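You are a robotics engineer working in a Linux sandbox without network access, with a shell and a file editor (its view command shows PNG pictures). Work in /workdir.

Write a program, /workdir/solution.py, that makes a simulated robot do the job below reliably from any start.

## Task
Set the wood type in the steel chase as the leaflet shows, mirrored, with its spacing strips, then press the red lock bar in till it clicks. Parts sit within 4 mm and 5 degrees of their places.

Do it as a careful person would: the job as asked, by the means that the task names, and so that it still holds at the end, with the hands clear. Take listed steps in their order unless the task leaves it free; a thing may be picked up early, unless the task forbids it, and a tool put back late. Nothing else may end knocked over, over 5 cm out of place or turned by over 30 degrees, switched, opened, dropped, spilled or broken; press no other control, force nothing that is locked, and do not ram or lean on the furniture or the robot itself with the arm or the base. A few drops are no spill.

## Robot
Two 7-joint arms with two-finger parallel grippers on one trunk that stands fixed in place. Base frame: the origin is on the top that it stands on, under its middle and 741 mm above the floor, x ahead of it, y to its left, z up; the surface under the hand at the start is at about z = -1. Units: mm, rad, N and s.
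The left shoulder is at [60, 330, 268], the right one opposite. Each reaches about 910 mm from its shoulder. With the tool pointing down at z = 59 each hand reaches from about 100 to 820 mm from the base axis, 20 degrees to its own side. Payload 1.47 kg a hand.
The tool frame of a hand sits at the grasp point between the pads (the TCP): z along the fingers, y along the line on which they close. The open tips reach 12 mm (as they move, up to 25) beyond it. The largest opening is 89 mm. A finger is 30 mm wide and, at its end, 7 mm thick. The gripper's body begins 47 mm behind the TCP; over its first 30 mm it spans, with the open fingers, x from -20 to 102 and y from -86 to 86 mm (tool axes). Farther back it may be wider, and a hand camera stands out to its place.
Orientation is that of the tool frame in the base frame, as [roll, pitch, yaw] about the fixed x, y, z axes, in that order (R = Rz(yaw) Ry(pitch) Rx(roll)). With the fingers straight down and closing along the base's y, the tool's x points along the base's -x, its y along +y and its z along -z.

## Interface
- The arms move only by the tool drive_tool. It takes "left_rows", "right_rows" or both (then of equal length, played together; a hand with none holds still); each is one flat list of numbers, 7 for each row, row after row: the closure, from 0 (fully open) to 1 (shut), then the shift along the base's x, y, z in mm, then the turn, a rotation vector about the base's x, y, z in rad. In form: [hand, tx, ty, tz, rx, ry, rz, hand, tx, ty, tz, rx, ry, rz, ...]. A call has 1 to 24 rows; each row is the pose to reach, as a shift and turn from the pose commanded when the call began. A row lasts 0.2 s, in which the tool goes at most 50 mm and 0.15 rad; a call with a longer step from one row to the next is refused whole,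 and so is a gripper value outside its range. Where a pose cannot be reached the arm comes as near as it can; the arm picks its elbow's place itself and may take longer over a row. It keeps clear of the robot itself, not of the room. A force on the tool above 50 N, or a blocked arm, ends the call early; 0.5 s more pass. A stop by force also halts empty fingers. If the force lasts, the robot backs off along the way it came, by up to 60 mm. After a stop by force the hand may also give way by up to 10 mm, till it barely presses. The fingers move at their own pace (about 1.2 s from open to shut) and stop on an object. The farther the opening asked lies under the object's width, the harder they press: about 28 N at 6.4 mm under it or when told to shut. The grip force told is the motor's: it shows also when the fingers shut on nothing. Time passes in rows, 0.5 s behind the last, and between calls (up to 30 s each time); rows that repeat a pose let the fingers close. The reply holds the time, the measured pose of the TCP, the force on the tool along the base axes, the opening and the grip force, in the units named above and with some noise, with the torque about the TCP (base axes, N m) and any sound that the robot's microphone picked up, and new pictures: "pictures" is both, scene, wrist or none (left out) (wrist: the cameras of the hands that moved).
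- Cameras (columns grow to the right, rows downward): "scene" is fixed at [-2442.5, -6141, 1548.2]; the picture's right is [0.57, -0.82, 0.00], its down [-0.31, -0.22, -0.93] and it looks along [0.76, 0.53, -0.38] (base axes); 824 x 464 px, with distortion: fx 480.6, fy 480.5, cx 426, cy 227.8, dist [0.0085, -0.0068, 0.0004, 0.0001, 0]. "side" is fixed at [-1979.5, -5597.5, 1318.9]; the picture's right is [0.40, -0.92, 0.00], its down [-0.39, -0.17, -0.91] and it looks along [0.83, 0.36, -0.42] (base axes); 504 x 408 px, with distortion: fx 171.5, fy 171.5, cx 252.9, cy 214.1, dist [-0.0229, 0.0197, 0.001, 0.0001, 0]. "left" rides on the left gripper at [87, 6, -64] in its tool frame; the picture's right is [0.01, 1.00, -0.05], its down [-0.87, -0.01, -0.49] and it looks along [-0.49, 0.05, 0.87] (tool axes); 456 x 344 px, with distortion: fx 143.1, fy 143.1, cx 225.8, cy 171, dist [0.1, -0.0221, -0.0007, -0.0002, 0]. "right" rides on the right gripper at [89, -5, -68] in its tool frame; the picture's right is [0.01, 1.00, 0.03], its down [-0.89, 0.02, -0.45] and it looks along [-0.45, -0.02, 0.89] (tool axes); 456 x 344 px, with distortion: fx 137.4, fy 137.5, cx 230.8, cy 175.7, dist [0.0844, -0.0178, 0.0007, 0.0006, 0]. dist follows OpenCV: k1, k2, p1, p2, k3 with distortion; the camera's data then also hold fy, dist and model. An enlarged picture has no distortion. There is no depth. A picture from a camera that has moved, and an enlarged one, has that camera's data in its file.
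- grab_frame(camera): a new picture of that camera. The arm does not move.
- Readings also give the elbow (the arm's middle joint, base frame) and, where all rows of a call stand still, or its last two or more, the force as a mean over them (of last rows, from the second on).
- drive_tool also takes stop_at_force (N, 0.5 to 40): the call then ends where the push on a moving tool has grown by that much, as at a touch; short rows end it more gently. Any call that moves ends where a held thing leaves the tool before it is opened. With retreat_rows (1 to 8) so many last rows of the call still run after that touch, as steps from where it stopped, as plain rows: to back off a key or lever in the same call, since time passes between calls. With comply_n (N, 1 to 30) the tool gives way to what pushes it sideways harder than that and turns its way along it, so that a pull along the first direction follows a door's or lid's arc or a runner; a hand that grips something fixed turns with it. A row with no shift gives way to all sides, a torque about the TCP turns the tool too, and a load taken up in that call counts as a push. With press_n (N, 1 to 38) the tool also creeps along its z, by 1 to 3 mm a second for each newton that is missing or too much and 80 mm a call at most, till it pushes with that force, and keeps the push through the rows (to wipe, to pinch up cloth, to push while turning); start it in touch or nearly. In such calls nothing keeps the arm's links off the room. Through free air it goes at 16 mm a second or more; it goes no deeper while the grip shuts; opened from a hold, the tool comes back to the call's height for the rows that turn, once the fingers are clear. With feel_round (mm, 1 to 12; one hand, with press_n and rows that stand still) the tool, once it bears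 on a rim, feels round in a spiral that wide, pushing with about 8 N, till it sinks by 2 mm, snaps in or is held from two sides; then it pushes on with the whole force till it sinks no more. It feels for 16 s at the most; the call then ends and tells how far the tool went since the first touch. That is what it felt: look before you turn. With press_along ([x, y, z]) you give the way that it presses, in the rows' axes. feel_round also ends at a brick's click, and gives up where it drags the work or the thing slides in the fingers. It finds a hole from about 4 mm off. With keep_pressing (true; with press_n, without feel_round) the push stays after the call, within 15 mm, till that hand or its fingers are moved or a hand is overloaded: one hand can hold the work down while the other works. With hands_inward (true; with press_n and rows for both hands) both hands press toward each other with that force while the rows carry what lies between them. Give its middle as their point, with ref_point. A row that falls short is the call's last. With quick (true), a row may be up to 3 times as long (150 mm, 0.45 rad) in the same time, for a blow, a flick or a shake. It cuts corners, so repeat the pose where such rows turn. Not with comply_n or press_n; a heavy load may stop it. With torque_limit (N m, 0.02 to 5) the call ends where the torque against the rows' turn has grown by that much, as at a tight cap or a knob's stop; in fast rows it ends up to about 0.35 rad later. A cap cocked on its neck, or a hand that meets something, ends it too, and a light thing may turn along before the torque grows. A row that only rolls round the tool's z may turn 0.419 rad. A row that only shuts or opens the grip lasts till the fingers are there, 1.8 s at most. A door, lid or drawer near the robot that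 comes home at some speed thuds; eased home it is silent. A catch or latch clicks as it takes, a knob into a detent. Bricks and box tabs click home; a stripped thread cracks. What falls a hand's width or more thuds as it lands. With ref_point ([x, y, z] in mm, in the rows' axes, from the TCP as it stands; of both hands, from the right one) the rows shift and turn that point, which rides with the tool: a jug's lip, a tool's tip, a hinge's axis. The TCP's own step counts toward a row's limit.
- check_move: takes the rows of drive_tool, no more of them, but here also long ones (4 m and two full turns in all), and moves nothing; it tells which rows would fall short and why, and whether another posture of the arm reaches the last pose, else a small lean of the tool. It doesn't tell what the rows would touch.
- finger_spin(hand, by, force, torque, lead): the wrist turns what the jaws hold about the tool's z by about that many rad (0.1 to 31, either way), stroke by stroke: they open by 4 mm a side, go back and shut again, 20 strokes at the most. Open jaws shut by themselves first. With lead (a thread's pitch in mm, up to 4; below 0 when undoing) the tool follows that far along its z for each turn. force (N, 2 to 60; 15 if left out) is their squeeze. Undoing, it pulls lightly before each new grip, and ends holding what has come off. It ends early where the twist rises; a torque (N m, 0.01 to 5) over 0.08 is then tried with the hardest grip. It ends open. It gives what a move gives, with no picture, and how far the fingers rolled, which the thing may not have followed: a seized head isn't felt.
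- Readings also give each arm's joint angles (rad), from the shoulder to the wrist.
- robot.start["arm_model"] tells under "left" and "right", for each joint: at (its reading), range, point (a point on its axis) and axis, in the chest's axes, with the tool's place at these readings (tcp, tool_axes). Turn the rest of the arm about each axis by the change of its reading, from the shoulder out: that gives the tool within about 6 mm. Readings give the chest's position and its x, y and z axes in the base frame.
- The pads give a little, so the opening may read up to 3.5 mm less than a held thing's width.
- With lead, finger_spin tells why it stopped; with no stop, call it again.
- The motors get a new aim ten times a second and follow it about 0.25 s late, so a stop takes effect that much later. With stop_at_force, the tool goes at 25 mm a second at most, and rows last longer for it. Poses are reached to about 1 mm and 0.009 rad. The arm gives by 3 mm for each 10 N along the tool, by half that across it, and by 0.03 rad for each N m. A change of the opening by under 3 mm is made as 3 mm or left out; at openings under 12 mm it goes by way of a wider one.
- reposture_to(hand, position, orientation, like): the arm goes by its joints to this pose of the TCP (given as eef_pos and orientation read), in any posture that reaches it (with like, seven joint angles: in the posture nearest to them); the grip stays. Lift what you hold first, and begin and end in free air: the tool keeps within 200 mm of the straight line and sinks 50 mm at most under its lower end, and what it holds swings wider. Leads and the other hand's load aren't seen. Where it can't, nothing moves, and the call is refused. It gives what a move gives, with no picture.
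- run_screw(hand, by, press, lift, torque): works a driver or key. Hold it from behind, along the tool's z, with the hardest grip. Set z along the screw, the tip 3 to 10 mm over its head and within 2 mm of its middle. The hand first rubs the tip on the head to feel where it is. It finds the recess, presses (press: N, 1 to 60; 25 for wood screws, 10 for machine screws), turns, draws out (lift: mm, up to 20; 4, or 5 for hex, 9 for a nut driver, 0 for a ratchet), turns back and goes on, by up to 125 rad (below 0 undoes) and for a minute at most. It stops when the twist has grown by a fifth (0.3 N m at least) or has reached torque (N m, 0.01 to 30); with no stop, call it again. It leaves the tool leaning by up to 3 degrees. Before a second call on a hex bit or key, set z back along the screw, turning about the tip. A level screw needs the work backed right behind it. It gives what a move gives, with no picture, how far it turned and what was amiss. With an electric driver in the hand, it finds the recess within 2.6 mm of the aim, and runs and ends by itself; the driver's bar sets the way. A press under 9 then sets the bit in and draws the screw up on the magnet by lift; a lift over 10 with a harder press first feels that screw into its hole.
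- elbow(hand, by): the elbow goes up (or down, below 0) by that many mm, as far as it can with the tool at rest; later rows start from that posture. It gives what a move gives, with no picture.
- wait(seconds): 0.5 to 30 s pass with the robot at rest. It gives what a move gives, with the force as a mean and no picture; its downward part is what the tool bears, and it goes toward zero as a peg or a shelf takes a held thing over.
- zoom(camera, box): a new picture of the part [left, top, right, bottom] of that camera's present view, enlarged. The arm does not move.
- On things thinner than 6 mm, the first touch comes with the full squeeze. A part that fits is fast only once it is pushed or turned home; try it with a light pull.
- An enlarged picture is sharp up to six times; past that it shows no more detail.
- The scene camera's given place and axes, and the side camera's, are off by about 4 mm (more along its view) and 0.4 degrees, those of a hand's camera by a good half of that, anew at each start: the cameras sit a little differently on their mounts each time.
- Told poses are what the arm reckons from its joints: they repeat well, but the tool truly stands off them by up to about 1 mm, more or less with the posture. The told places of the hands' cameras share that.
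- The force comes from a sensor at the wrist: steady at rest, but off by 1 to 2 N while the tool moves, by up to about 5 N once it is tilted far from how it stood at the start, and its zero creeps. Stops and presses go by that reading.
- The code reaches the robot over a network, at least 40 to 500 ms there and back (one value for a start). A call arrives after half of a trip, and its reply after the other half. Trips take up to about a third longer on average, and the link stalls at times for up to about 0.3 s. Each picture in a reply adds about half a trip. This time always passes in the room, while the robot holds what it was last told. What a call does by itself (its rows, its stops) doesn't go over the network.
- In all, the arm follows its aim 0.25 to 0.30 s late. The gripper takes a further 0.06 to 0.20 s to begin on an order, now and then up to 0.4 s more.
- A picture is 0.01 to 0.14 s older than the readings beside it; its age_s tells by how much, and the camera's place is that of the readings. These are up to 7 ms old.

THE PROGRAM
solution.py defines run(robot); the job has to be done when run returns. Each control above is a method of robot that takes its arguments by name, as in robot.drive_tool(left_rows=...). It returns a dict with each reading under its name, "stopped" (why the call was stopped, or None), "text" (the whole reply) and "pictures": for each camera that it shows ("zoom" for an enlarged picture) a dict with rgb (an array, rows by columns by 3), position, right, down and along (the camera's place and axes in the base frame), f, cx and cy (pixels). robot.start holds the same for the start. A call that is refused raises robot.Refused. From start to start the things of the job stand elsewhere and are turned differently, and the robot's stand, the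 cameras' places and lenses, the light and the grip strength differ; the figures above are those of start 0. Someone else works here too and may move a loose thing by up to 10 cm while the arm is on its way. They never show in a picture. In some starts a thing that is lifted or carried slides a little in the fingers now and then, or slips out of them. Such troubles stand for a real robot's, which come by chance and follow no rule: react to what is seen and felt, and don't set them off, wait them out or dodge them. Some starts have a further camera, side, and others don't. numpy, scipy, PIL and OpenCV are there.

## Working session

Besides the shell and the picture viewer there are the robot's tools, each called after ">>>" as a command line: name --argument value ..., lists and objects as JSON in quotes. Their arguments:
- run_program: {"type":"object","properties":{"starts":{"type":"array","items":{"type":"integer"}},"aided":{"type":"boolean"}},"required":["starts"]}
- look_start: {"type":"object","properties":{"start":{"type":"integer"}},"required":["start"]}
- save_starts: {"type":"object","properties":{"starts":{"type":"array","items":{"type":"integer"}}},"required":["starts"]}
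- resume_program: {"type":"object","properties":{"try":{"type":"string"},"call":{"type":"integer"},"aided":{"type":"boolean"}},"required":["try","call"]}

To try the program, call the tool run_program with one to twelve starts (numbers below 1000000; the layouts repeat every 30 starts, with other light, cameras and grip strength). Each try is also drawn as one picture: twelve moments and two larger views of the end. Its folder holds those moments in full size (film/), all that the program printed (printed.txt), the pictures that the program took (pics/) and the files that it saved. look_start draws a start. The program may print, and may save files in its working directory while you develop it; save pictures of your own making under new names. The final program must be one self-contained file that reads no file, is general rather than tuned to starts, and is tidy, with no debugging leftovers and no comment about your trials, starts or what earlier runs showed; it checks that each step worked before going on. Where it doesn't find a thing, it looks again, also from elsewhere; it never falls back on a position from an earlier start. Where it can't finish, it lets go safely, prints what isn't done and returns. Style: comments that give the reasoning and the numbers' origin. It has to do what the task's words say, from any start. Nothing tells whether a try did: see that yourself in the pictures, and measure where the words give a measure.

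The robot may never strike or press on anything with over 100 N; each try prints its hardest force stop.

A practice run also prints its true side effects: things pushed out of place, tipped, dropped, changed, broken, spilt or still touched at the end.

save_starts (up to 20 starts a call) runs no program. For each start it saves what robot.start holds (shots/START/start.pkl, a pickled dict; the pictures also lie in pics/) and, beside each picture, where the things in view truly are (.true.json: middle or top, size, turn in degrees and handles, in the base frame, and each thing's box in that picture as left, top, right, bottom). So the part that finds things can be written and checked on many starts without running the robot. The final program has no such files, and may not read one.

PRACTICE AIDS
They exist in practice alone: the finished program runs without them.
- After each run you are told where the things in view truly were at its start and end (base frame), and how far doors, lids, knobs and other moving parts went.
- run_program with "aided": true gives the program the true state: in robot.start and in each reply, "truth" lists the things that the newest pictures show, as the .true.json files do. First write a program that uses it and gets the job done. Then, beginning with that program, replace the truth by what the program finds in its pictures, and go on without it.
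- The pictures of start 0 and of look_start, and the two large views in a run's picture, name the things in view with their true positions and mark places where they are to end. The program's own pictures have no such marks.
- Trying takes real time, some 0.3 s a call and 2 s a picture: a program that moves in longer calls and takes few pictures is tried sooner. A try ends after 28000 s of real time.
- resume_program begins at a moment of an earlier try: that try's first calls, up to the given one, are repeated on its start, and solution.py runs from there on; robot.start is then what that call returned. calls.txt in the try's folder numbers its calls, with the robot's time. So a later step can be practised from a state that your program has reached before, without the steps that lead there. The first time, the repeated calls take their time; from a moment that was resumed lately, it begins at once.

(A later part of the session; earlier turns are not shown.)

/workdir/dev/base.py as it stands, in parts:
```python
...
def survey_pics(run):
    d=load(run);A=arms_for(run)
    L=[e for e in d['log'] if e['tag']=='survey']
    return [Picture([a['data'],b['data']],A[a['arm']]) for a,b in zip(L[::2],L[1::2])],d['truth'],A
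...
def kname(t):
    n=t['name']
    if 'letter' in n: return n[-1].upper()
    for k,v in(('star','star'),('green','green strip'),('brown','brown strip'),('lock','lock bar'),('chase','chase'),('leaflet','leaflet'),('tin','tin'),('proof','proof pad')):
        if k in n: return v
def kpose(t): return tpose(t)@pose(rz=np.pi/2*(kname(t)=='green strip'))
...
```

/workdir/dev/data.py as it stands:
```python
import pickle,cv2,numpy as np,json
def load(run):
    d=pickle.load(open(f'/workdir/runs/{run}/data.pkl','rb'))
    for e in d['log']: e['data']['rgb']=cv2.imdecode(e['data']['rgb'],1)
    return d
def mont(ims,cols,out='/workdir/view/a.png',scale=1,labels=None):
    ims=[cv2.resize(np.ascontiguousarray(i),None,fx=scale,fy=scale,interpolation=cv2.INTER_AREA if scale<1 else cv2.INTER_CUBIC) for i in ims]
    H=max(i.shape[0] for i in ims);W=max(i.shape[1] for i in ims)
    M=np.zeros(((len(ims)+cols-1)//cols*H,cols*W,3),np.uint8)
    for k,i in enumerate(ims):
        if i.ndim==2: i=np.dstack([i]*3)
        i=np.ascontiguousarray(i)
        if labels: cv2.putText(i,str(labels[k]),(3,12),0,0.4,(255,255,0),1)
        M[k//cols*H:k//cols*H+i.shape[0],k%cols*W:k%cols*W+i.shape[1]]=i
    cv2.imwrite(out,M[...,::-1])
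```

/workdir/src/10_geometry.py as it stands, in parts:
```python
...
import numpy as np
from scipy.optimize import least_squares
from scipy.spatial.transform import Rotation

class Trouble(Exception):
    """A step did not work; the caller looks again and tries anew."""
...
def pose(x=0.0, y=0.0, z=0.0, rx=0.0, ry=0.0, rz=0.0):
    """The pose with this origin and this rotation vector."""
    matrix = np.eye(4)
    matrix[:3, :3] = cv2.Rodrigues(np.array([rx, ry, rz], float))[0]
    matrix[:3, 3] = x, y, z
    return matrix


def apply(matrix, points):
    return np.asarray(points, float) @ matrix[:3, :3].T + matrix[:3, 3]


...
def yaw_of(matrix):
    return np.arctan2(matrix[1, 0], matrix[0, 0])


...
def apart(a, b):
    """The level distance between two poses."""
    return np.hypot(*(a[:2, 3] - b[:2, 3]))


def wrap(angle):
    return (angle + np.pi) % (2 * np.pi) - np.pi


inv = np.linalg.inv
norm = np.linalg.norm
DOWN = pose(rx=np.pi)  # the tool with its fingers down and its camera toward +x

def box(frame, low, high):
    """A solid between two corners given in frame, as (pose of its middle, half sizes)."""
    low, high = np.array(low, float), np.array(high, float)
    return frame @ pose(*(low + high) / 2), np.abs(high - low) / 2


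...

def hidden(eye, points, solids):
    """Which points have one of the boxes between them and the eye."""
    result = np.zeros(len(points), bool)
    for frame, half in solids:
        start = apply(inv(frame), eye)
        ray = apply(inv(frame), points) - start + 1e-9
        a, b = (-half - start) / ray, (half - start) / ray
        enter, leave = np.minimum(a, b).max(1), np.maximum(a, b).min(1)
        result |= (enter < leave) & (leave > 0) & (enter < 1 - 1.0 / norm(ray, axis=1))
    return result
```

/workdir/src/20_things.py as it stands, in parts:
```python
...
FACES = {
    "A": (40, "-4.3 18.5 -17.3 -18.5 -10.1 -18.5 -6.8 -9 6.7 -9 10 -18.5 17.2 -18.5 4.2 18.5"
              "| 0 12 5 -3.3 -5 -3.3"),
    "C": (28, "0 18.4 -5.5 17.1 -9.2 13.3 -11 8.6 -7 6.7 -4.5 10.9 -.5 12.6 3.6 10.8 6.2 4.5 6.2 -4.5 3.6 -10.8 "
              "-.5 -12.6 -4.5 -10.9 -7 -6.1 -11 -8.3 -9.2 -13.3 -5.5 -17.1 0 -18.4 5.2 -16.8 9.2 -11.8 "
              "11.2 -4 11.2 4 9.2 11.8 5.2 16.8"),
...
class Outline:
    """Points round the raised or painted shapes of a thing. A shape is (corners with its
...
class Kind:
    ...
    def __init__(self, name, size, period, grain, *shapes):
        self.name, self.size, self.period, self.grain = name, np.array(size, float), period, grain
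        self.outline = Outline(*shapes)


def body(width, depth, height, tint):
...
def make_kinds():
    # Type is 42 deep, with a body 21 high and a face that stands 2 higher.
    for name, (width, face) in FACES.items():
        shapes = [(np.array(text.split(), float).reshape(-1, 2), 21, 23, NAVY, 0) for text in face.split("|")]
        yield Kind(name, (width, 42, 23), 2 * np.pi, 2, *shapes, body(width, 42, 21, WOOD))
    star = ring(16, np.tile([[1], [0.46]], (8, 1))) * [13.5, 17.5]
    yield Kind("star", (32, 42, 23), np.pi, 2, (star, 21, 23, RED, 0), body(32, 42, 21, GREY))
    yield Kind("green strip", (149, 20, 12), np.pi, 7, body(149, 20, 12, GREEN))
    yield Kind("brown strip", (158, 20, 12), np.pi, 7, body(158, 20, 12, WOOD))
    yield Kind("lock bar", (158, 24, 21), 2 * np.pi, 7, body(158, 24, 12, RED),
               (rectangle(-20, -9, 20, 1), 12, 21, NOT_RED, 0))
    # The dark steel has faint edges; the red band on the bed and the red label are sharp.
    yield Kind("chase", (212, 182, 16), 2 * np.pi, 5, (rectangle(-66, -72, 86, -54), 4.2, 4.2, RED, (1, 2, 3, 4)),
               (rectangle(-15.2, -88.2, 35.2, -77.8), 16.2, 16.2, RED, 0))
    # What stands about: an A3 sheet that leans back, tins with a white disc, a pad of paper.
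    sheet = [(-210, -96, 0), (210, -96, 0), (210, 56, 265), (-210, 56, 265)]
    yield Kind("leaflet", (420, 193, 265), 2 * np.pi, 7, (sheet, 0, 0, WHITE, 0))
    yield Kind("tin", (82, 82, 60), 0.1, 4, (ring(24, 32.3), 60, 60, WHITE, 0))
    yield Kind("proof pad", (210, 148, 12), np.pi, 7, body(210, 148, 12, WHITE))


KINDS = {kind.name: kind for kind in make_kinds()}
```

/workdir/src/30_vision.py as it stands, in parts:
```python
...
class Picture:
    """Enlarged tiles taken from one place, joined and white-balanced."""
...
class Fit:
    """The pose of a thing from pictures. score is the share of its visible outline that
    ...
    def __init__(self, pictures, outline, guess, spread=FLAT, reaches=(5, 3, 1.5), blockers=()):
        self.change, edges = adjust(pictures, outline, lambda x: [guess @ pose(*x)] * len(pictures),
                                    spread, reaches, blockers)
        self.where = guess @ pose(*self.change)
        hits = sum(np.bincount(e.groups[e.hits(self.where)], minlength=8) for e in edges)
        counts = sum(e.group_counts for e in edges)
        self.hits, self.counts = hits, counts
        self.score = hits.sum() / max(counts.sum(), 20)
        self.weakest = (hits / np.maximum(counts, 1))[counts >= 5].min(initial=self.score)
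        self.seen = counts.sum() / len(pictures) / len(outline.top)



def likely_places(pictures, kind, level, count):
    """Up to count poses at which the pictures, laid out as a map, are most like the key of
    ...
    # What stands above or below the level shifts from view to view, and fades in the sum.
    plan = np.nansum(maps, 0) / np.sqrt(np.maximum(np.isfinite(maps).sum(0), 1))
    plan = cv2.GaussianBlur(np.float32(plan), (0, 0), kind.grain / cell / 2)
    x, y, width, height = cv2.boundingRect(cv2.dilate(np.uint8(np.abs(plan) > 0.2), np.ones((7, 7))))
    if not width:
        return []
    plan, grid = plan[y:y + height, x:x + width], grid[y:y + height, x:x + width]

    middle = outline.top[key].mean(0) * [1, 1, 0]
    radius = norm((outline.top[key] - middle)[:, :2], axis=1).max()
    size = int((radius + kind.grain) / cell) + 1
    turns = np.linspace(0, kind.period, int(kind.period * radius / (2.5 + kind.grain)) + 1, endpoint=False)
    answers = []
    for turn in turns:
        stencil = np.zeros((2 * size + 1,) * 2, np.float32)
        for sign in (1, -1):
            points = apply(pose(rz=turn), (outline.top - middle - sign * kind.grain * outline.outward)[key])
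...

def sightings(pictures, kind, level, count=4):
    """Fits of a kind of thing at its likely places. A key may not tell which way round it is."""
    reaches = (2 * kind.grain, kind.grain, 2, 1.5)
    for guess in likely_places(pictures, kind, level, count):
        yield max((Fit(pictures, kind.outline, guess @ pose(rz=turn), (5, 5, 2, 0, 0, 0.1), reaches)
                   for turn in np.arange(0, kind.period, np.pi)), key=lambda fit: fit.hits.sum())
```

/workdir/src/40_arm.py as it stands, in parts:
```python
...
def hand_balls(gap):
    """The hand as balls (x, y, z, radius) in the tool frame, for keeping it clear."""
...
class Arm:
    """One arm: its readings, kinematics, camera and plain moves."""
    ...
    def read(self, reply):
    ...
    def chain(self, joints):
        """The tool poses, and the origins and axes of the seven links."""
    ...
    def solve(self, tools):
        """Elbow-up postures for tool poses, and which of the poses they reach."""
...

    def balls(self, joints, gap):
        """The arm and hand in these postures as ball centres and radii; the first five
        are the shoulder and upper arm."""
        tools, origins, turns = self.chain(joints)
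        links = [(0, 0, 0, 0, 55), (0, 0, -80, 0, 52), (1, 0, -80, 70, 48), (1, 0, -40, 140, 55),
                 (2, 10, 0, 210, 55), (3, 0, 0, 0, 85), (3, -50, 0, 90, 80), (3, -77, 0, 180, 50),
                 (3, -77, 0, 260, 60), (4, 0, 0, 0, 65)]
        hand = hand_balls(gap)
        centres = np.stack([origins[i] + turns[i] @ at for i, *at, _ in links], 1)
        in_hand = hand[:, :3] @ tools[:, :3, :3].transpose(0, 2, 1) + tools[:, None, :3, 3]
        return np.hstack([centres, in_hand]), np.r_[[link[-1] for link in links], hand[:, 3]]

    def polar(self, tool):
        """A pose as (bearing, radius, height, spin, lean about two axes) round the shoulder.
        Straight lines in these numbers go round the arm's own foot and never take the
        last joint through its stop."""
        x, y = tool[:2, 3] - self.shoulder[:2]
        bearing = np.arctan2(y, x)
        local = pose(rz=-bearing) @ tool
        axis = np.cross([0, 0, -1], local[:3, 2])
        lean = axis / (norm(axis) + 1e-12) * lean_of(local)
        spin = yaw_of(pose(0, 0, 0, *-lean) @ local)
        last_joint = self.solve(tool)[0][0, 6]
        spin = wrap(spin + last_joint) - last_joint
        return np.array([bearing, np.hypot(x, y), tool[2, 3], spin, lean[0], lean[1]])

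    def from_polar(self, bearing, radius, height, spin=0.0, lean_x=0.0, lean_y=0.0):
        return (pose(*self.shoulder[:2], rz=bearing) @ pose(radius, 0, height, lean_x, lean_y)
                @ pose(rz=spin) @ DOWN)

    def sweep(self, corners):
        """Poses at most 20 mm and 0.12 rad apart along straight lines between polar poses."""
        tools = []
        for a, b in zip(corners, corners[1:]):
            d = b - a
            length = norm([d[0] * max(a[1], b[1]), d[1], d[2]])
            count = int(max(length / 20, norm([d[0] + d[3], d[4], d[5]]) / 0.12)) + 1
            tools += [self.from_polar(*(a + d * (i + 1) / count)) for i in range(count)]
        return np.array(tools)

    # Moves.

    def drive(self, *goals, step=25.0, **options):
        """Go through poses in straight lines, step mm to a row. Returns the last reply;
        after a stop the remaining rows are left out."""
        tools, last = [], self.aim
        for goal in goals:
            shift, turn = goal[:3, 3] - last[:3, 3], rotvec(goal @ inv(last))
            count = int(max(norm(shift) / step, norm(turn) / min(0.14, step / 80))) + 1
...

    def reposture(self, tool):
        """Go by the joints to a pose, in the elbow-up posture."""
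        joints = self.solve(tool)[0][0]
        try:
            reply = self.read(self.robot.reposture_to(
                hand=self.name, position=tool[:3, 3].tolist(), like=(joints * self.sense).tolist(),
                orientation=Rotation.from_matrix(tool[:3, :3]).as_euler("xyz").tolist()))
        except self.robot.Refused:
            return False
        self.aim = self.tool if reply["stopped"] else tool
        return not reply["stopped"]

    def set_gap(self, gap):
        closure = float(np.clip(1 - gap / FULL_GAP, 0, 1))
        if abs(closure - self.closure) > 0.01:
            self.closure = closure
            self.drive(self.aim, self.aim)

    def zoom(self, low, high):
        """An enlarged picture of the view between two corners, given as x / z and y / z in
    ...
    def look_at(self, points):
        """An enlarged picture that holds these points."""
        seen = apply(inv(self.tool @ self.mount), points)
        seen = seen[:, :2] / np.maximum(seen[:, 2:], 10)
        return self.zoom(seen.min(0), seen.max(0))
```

View /workdir/view/a.png

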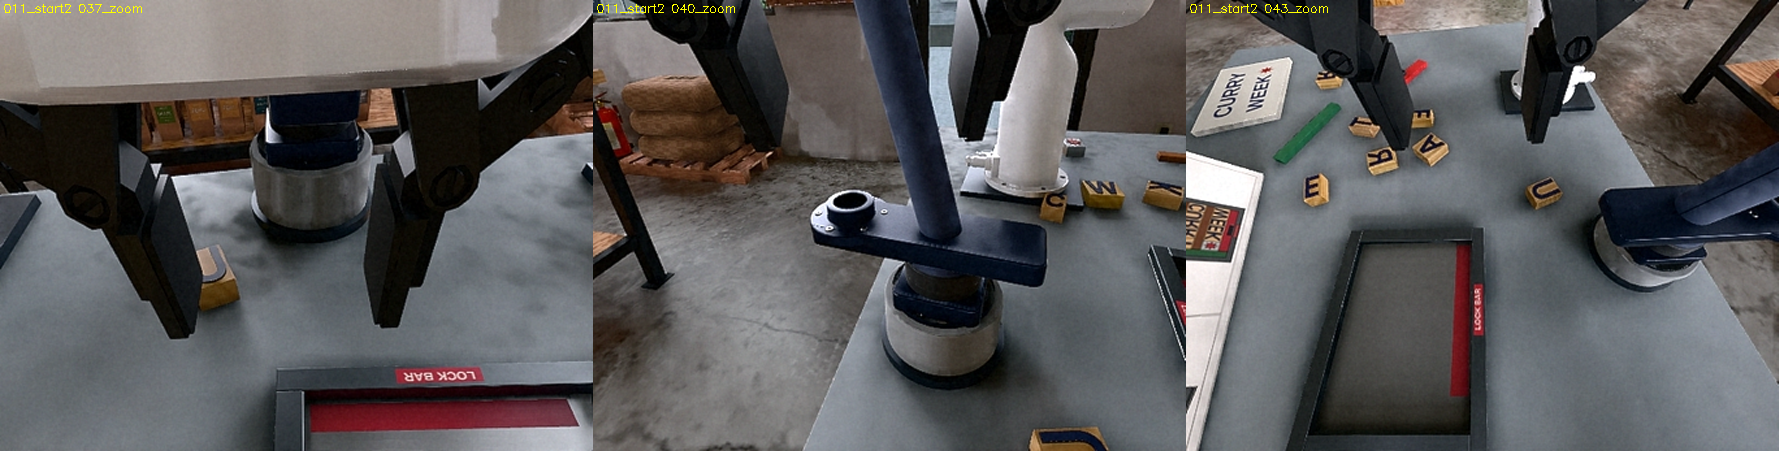

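```bash
cd /workdir && python - <<'EOF'
p='/workdir/src/10_geometry.py'; s=open(p).read()
a=s.index("def box(frame"); b=s.index("def hidden")
s=s[:a]+'''def raised(matrix, height):
    return pose(z=height) @ matrix


def box(frame, low, high, rounding=0.0):
    """A solid between two corners given in frame, as (pose of its middle, half sizes,
    radius of its upright edges)."""
    low, high = np.array(low, float), np.array(high, float)
    return frame @ pose(*(low + high) / 2), np.abs(high - low) / 2, rounding


def drum(frame, radius, height):
    return box(frame, (-radius, -radius, -10), (radius, radius, height), radius)


def box_distance(points, solid):
    """The distance of points from a box; below zero inside it."""
    frame, half, rounding = solid
    x, y, z = np.moveaxis(np.abs(apply(inv(frame), points)) - half + [rounding, rounding, 0], -1, 0)

    def corner(a, b):
        return np.hypot(np.maximum(a, 0), np.maximum(b, 0)) + np.minimum(np.maximum(a, b), 0)

    return corner(corner(x, y) - rounding, z)


'''+s[b:]
s=s.replace("for frame, half in solids:","for frame, half, _ in solids:").replace("from scipy.optimize import least_squares\n","")
open(p,'w').write(s)

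p='/workdir/src/20_things.py'; s=open(p).read()
s+='''TYPE = [*FACES, "star"]
BYSTANDERS = ["leaflet", "tin", "tin", "proof pad", "A", "T"]
BED, RIM = 4.0, 16.0  # the heights of the chase's bed and walls; it is 180 x 150 inside


class Thing:
    """Something on the table. where is None for as long as it has to be looked for."""

    def __init__(self, name):
        self.name, self.kind = name, KINDS[name]
        self.where = None

    def corners(self, margin=0.0):
        half = self.kind.size / 2
        return np.array(list(itertools.product((-1, 1), repeat=3))) * (half + [margin, margin, 0]) + [0, 0, half[2]]

    def solids(self):
        x, y, z = self.kind.size / [2, 2, 1]
        if self.name == "chase":
            return [box(self.where, (-x, -y, 0), (x, y, BED)),
                    *(box(self.where, (s * 90, -y, 0), (s * x, y, RIM)) for s in (-1, 1)),
                    *(box(self.where, (-x, s * 75, 0), (x, s * y, RIM)) for s in (-1, 1))]
        if self.name == "leaflet":  # the foot, and the sheet with the struts behind it
            return [box(self.where, (-x, -y, 0), (x, y, 4)),
                    box(self.where @ pose(y=-y, rx=-0.52), (-x, 0, 0), (x, 70, 306))]
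        if self.name == "lock bar":
            return [box(self.where, (-x, -y, 0), (x, y, 12)), box(self.where, (-20, -9, 0), (20, 1, z))]
        return [box(self.where, (-x, -y, 0), (x, y, z), x if self.name == "tin" else 0)]

    def balls(self):
        """The lower edges of a part as balls (x, y, z, radius), for keeping it clear."""
        x, y, _ = self.kind.size / 2 - 4
        return np.array([(along, s * y, 4, 4) for along in np.linspace(-x, x, int(x / 9) + 2) for s in (-1, 1)])


class Slot:
    """A place in the chase, with all parts pushed to its left and top walls. That leaves
    2 mm of play at the end of each row and behind the lock bar."""

    def __init__(self, name, x, y, turn=0.0, ends_row=False):
        self.name, self.seat, self.ends_row = name, pose(x, y, BED, rz=turn), ends_row
        self.part = None


def leaflet_steps():
    """The slots in the leaflet's order: CURRY and WEEK with a star, read from the right."""
    yield Slot("green strip", -80, 0, np.pi / 2)
    for top, row in ((75, "Y R R U C"), (13, "star K E E W")):
        yield Slot("brown strip", 10, top - 10)
        left = -70
        for name in row.split():
            width = KINDS[name].size[0]
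            yield Slot(name, left + width / 2, top - 41, ends_row=name == row[-1])
            left += width
    yield Slot("lock bar", 10, -61)
'''
open(p,'w').write(s)

p='/workdir/src/30_vision.py'; s=open(p).read()
s=s[:s.index("def sightings")]
s=s.replace('''        self.seen = counts.sum() / len(pictures) / len(outline.top)
''','''        self.seen = counts.sum() / len(pictures) / len(outline.top)
        # Wrong letters and wood grain reach a score of about 0.6, or miss a feature.
        self.worth = self.seen * max(self.score - 0.6, 0) / 0.4 * min(1, 0.2 + 2 * self.weakest)
''')
s+='''def sightings(pictures, kind, level):
    """Where things of a kind are seen, as (evidence, pose). Views that agree add up;
    a look-alike that isn't on the table seems to be elsewhere in each."""
    fits, reaches = [], (2 * kind.grain, kind.grain, 2, 1.5)
    too_large = kind.size[0] > 300  # for one view
    for group in [pictures] if too_large else [[picture] for picture in pictures]:
        for guess, picture in itertools.product(likely_places(group, kind, level, 10 if too_large else 4), group):
            # A key may not tell which way round its thing is.
            fits.append(max((Fit([picture], kind.outline, guess @ pose(rz=turn), (5, 5, 2, 0, 0, 0.1), reaches)
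                             for turn in np.arange(0, kind.period, np.pi)), key=lambda fit: fit.worth))
    return [(fit.worth + sum(other.worth for other in fits if apart(fit.where, other.where) < 18), fit.where)
            for fit in fits if fit.worth > 0]
'''
open(p,'w').write(s)

p='/workdir/src/40_arm.py'; s=open(p).read()
a=s.index("    def balls(self"); b=s.index("    def polar(self")
s=s[:a]+'''    def balls(self, joints, in_hand):
        """The arm in these postures, with balls that ride on the tool, as centres and radii.
        The first five are the shoulder and upper arm, the next five the forearm."""
        tools, origins, turns = self.chain(joints)
        links = [(0, 0, 0, 0, 55), (0, 0, -80, 0, 52), (1, 0, -80, 70, 48), (1, 0, -40, 140, 55),
                 (2, 10, 0, 210, 55), (3, 0, 0, 0, 85), (3, -50, 0, 90, 80), (3, -77, 0, 180, 50),
                 (3, -77, 0, 260, 60), (4, 0, 0, 0, 65)]
        centres = np.stack([origins[i] + turns[i] @ at for i, *at, _ in links], 1)
        riders = in_hand[:, :3] @ tools[:, :3, :3].transpose(0, 2, 1) + tools[:, None, :3, 3]
        return np.hstack([centres, riders]), np.r_[[link[-1] for link in links], in_hand[:, 3]]

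'''+s[b:]
a=s.index("    def sweep(self"); b=s.index("    # Moves.")
s=s[:a]+'''    def stations(self, corners):
        """Poses along straight lines between polar poses, so close together that a move by
        the joints from one to the next keeps near those lines."""
        tools = []
        for a, b in zip(corners, corners[1:]):
            change = np.abs(b - a) / [1.1, 170, 200, 7, 0.5, 0.5]
            count = int(np.ceil(change.max() - 0.02))
            tools += [self.from_polar(*(a + (b - a) * (i + 1) / count)) for i in range(count)]
        return [*tools[:-1], self.from_polar(*corners[-1])]

'''+s[b:]
a=s.index("    def reposture(self"); b=s.index("    def set_gap")
s=s[:a]+'''    def reposture(self, tool):
        """Go by the joints to a pose, in the elbow-up posture; long rows let the elbow drift."""
        joints = self.solve(tool)[0][0]
        reply = self.read(self.robot.reposture_to(
            hand=self.name, position=tool[:3, 3].tolist(), like=(joints * self.sense).tolist(),
            orientation=Rotation.from_matrix(tool[:3, :3]).as_euler("xyz").tolist()))
        self.aim = self.tool if reply["stopped"] else tool
        if reply["stopped"]:
            raise Trouble(f"the {self.name} arm was stopped: {reply['stopped']}")

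'''+s[b:]
s=s.replace("return self.zoom(seen.min(0), seen.max(0))","return Picture([self.zoom(seen.min(0), seen.max(0))], self)")
open(p,'w').write(s)
EOF
cat > src/50_bench.py <<'EOF'


# --------------------------------------------------------------------------------------
# The bench: what lies where, and ways for the arms between it all
# --------------------------------------------------------------------------------------

HOVER = 42.0  # a lifted part clears set type (27 high), and falls softly if it slips
ALOFT = 345.0  # the fingers clear the leaflet (265 high)
TIGHT = 0.2  # the least share of a comfortable distance that still counts as clear
# The camera post between the arms: foot, neck, plate and pole.
POST = [drum(pose(), 57, 58), drum(pose(), 38, 90), box(pose(), (-85, -26, 85), (70, 26, 108), 15),
        box(pose(), (-90, -22, 100), (22, 22, 800), 20)]


class Bench:
    def __init__(self, robot):
        self.robot = robot
        self.arms = [Arm(robot, "left"), Arm(robot, "right")]
        self.busy = None  # the arm that is over the table; the other one waits at its side
        self.slots = list(leaflet_steps())
        self.chase = Thing("chase")
        self.parts = [Thing(slot.name) for slot in self.slots]
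        self.things = [self.chase, *self.parts, *map(Thing, BYSTANDERS)]

    def lying(self, *but):
        """The things whose place is known and that no hand holds."""
        return [thing for thing in self.things if thing.where is not None and thing not in but
                and all(arm.held is not thing for arm in self.arms)]

    def solids(self, *but):
        return [solid for thing in self.lying(*but) for solid in thing.solids()]

    def feet(self):
        """The robot's own fixed parts: the post, and each arm's flange, column and plug."""
        solids = list(POST)
        for arm in self.arms:
            foot = pose(*arm.shoulder[:2])
            solids += [drum(foot, 63, 14), drum(foot, 52, 220), box(foot, (-105, -30, 0), (0, 30, 55))]
        return solids

    def room(self, arm, joints, in_hand, but=None):
        """For each posture, the least distance to anything as a share of what is comfortable:
        30 mm from what is tall, 15 from the robot, 8 from low things and 5 from the table."""
        centres, radii = arm.balls(joints, in_hand)
        other = self.arms[arm is self.arms[0]]
        other_centres, other_radii = other.balls(other.joints[None], hand_balls(other.gap)[:7])

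        def between(a, a_radii, b, b_radii):
            return (norm(a[:, :, None] - b[:, None], axis=-1) - a_radii[:, None] - b_radii).min((1, 2))

        shares = [between(centres, radii, other_centres, other_radii) / 30,
                  between(centres[:, 10:], radii[10:], centres[:, :5], radii[:5]) / 15,
                  (centres[..., 2] - radii - arm.table).min(1) / 5]
        obstacles = [(solid, 15) for solid in self.feet()]
        obstacles += [(solid, 30 if thing.kind.size[2] > 40 else 8)
                      for thing in self.lying(but) for solid in thing.solids()]
        shares += [(box_distance(centres[:, 5:], solid) - radii[5:]).min(1) / comfort for solid, comfort in obstacles]
        return np.min(shares, 0)

    def room_at(self, arm, tools, gap, but=None, hover=HOVER):
        """For each tool pose, the room on the way straight down to it; -1 if out of reach."""
        heights = np.linspace(0, hover, 3)
        joints, good = arm.solve([raised(tool, height) for tool in tools for height in heights])
        good = good.reshape(-1, 3).all(1)
        result = np.full(len(tools), -1.0)
        if good.any():
            result[good] = self.room(arm, joints[good.repeat(3)], hand_balls(gap), but).reshape(-1, 3).min(1)
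        return np.minimum(result, 1)

    def routes(self, arm, goal):
        """Clear ways to a pose as lists of stations, the best first: straight there, or
        higher, or nearer to the shoulder."""
        in_hand = hand_balls(arm.gap)
        if arm.held:
            load = arm.held.balls()
            in_hand = np.vstack([in_hand, np.c_[apply(arm.hold, load[:, :3]), load[:, 3]]])
        start, end = arm.polar(arm.aim), arm.polar(goal)
        top = max(start[2], end[2])
        detours = [[np.r_[at[0], radius or at[1], height, at[3:]] for at in (start, end)]
                   for height in np.unique(np.clip([top, top + 50, top + 150, ALOFT], 0, max(top, ALOFT)))
                   for radius in (None, 250, 330, 450)]
        found = []
        for detour in [[], *detours]:
            tools = arm.stations([start, *detour, end])
            joints, good = arm.solve(tools)
            if not good.all():
                continue
            joints = np.vstack([arm.joints, joints])
            # About how far the hand goes for a radian of each joint; check every 15 mm.
            lengths = norm(np.diff(joints, axis=0) * [600, 500, 300, 400, 200, 250, 100], axis=1)
            room = self.room(arm, np.vstack([np.linspace(a, b, int(length / 15) + 2) for a, b, length
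                                             in zip(joints, joints[1:], lengths)]), in_hand)
            if room.min() >= min(TIGHT, room[0] - 0.05):
                found.append((lengths.sum() + 300 * np.maximum(1 - room, 0).sum(), tools))
                if room.min() >= 1 and not detour:
                    yield found.pop()[1]
        yield from (tools for _, tools in sorted(found, key=lambda route: route[0]))

    def go(self, arm, goal):
        """Take an arm to a pose. The robot refuses a move that would meet itself; then
        another way is tried."""
        for refusals in range(4):
            tools = next(itertools.islice(self.routes(arm, goal), refusals, None), None)
            if tools is None:
                break
            try:
                for tool in tools:
                    arm.reposture(tool)
                return
            except self.robot.Refused:
                continue
        raise Trouble(f"the {arm.name} arm has no clear way")

    def park(self, arm):
        self.go(arm, arm.from_polar(arm.side * 1.9, 380, ALOFT, arm.side * np.pi / 2))

    def travel(self, arm, goal):
        if self.busy not in (arm, None):
            self.park(self.busy)
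        self.busy = arm
        self.go(arm, goal)

    # Looking for things.

    def overview(self, arm):
        """The view between the camera's plumb line and the fingers, in two halves."""
        return Picture([arm.zoom((left, -0.62), (left + 1.1, 0.24)) for left in (-1.05, -0.05)], arm)

    def survey(self, radius=380, spin=np.pi / 2):
        """Pictures from an arc round each shoulder; they cover all that the arms can reach."""
        pictures = []
        for arm in self.arms:
            for bearing in np.linspace(1.9, -1.1, 7):
                tool = arm.from_polar(arm.side * bearing, radius, ALOFT, arm.side * spin)
                try:
                    self.travel(arm, tool)
                except Trouble:
                    continue
                pictures.append(self.overview(arm))
        return pictures

    def hover_near(self, arm, place, height, spin):
        """Go to the clear pose at this height that is nearest to being above a place."""
        bearing, radius = arm.polar(pose(*place[:2, 3], height) @ DOWN)[:2]
        tools = [arm.from_polar(bearing + turn, np.clip(radius + out, 240, 660), arm.table + height, spin)
                 for turn in np.linspace(-0.45, 0.45, 7) for out in range(-160, 81, 40)]
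        costs = [apart(tool, place) - 300 * room
                 for tool, room in zip(tools, self.room_at(arm, tools, arm.gap, hover=0))]
        self.travel(arm, tools[np.argmin(costs)])

    def recognise(self, pictures):
        """Find the missing things in pictures. The chase's band and the lock bar pass for a
        strip as well, so they claim their places first; else the best evidence does."""
        missing = [thing for thing in self.things if thing.where is None]
        level = np.mean([picture.arm.table for picture in pictures])
        found = [(name != "chase", name != "lock bar", -evidence, name, where)
                 for name in sorted({thing.name for thing in missing})
                 for evidence, where in sightings(pictures, KINDS[name], level) if evidence > 0.5]
        for *_, name, where in sorted(found, key=lambda entry: entry[:3]):
            thing = next((thing for thing in missing if thing.name == name and thing.where is None), None)
            if thing and all(apart(where @ thing.kind.key_middle, other.where @ other.kind.key_middle) > 19
                             for other in self.lying() if other is not self.chase or thing.kind.size[0] > 100):
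                self.put(thing, where)

    def put(self, thing, where):
        """Note a thing's pose; what is set in the chase goes with it."""
        thing.where = where
        if thing is self.chase:
            for slot in self.slots:
                if slot.part:
                    slot.part.where = where @ slot.seat @ slot.offset
EOF
python - <<'EOF'
p='/workdir/src/20_things.py'; s=open(p).read()
s=s.replace('''        self.outline = Outline(*shapes)
''','''        self.outline = Outline(*shapes)
        self.key_middle = pose(*self.outline.top[self.outline.key, :2].mean(0))
''').replace('''        self.part = None


def leaflet''','''        self.part = None  # the part that is set here
        self.offset = None  # its pose, seen from the seat


def leaflet''')
open(p,'w').write(s)
p='/workdir/src/30_vision.py'; s=open(p).read()
s=s.replace("middle = outline.top[key].mean(0) * [1, 1, 0]","middle = kind.key_middle[:3, 3]")
open(p,'w').write(s)
EOF
cd dev && cat > t12.py <<'EOF'
from base import *
import time
def bench_for(run):
    s=int(run.split('start')[1]); st=pickle.load(open(f'/workdir/shots/{s}/start.pkl','rb'))
    return Bench(types.SimpleNamespace(start=st))
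for run in sys.argv[1:]:
    pics,T,A=survey_pics(run);B=bench_for(run);t0=time.time()
    B.recognise(pics);out=[]
    for th in B.things:
        if th.where is None: out.append(th.name+':MISSING');continue
        k=th.kind
        e=min([(apart(th.where,kpose(t)),abs(wrap((yaw_of(th.where)-yaw_of(kpose(t)))*2*np.pi/k.period))*k.period/2/np.pi) for t in T if kname(t)==th.name],default=(999,0))
        out.append(f'{th.name[:5]}:{e[0]:.0f}'+(f'/{e[1]:.2f}' if e[1]>.05 else ''))
    print(run,round(time.time()-t0),*out)
EOF
(python t12.py 009_start{1,7,12} & python t12.py 009_start{15,20,22}; wait)
```

```text
009_start1 41 chase:2 green:4 brown:3 Y:2 R:6 R:2 U:1 C:6 brown:1 star:6 K:3 E:4 E:9 W:3 lock :4 leafl:3 tin:1 tin:122 proof:4 A:6 T:6
009_start7 36 chase:3 green:2 brown:5 Y:1 R:1 R:1 U:0 C:1 brown:3 star:1 K:1 E:1 E:1 W:1 lock :3 leafl:1 tin:170 tin:3 proof:2 A:0 T:0
009_start12 38 chase:3 green:6 brown:6 Y:5 R:5 R:5 U:6 C:1 brown:4 star:6 K:3 E:2 E:2 W:1 lock :2 leafl:6 tin:3 tin:4 proof:3 A:2 T:2
009_start15 45 chase:4 green:1 brown:5 Y:3 R:4 R:8 U:5 C:5 brown:3 star:3 K:4 E:4 E:4 W:4 lock :1 leafl:9 tin:4 tin:4 proof:999 A:3 T:999
009_start20 36 chase:2 green:1 brown:2 Y:4 R:2 R:3 U:3 C:5 brown:3 star:1 K:2 E:3 E:3 W:2 lock :9 leafl:2 tin:4 tin:3 proof:2 A:3 T:1
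009_start22 38 chase:3 green:4 brown:5 Y:4 R:4 R:4 U:3 C:2 brown:3 star:3 K:3 E:3 E:4 W:5 lock :4 leafl:4 tin:4 tin:3 proof:999 A:4 T:8
```

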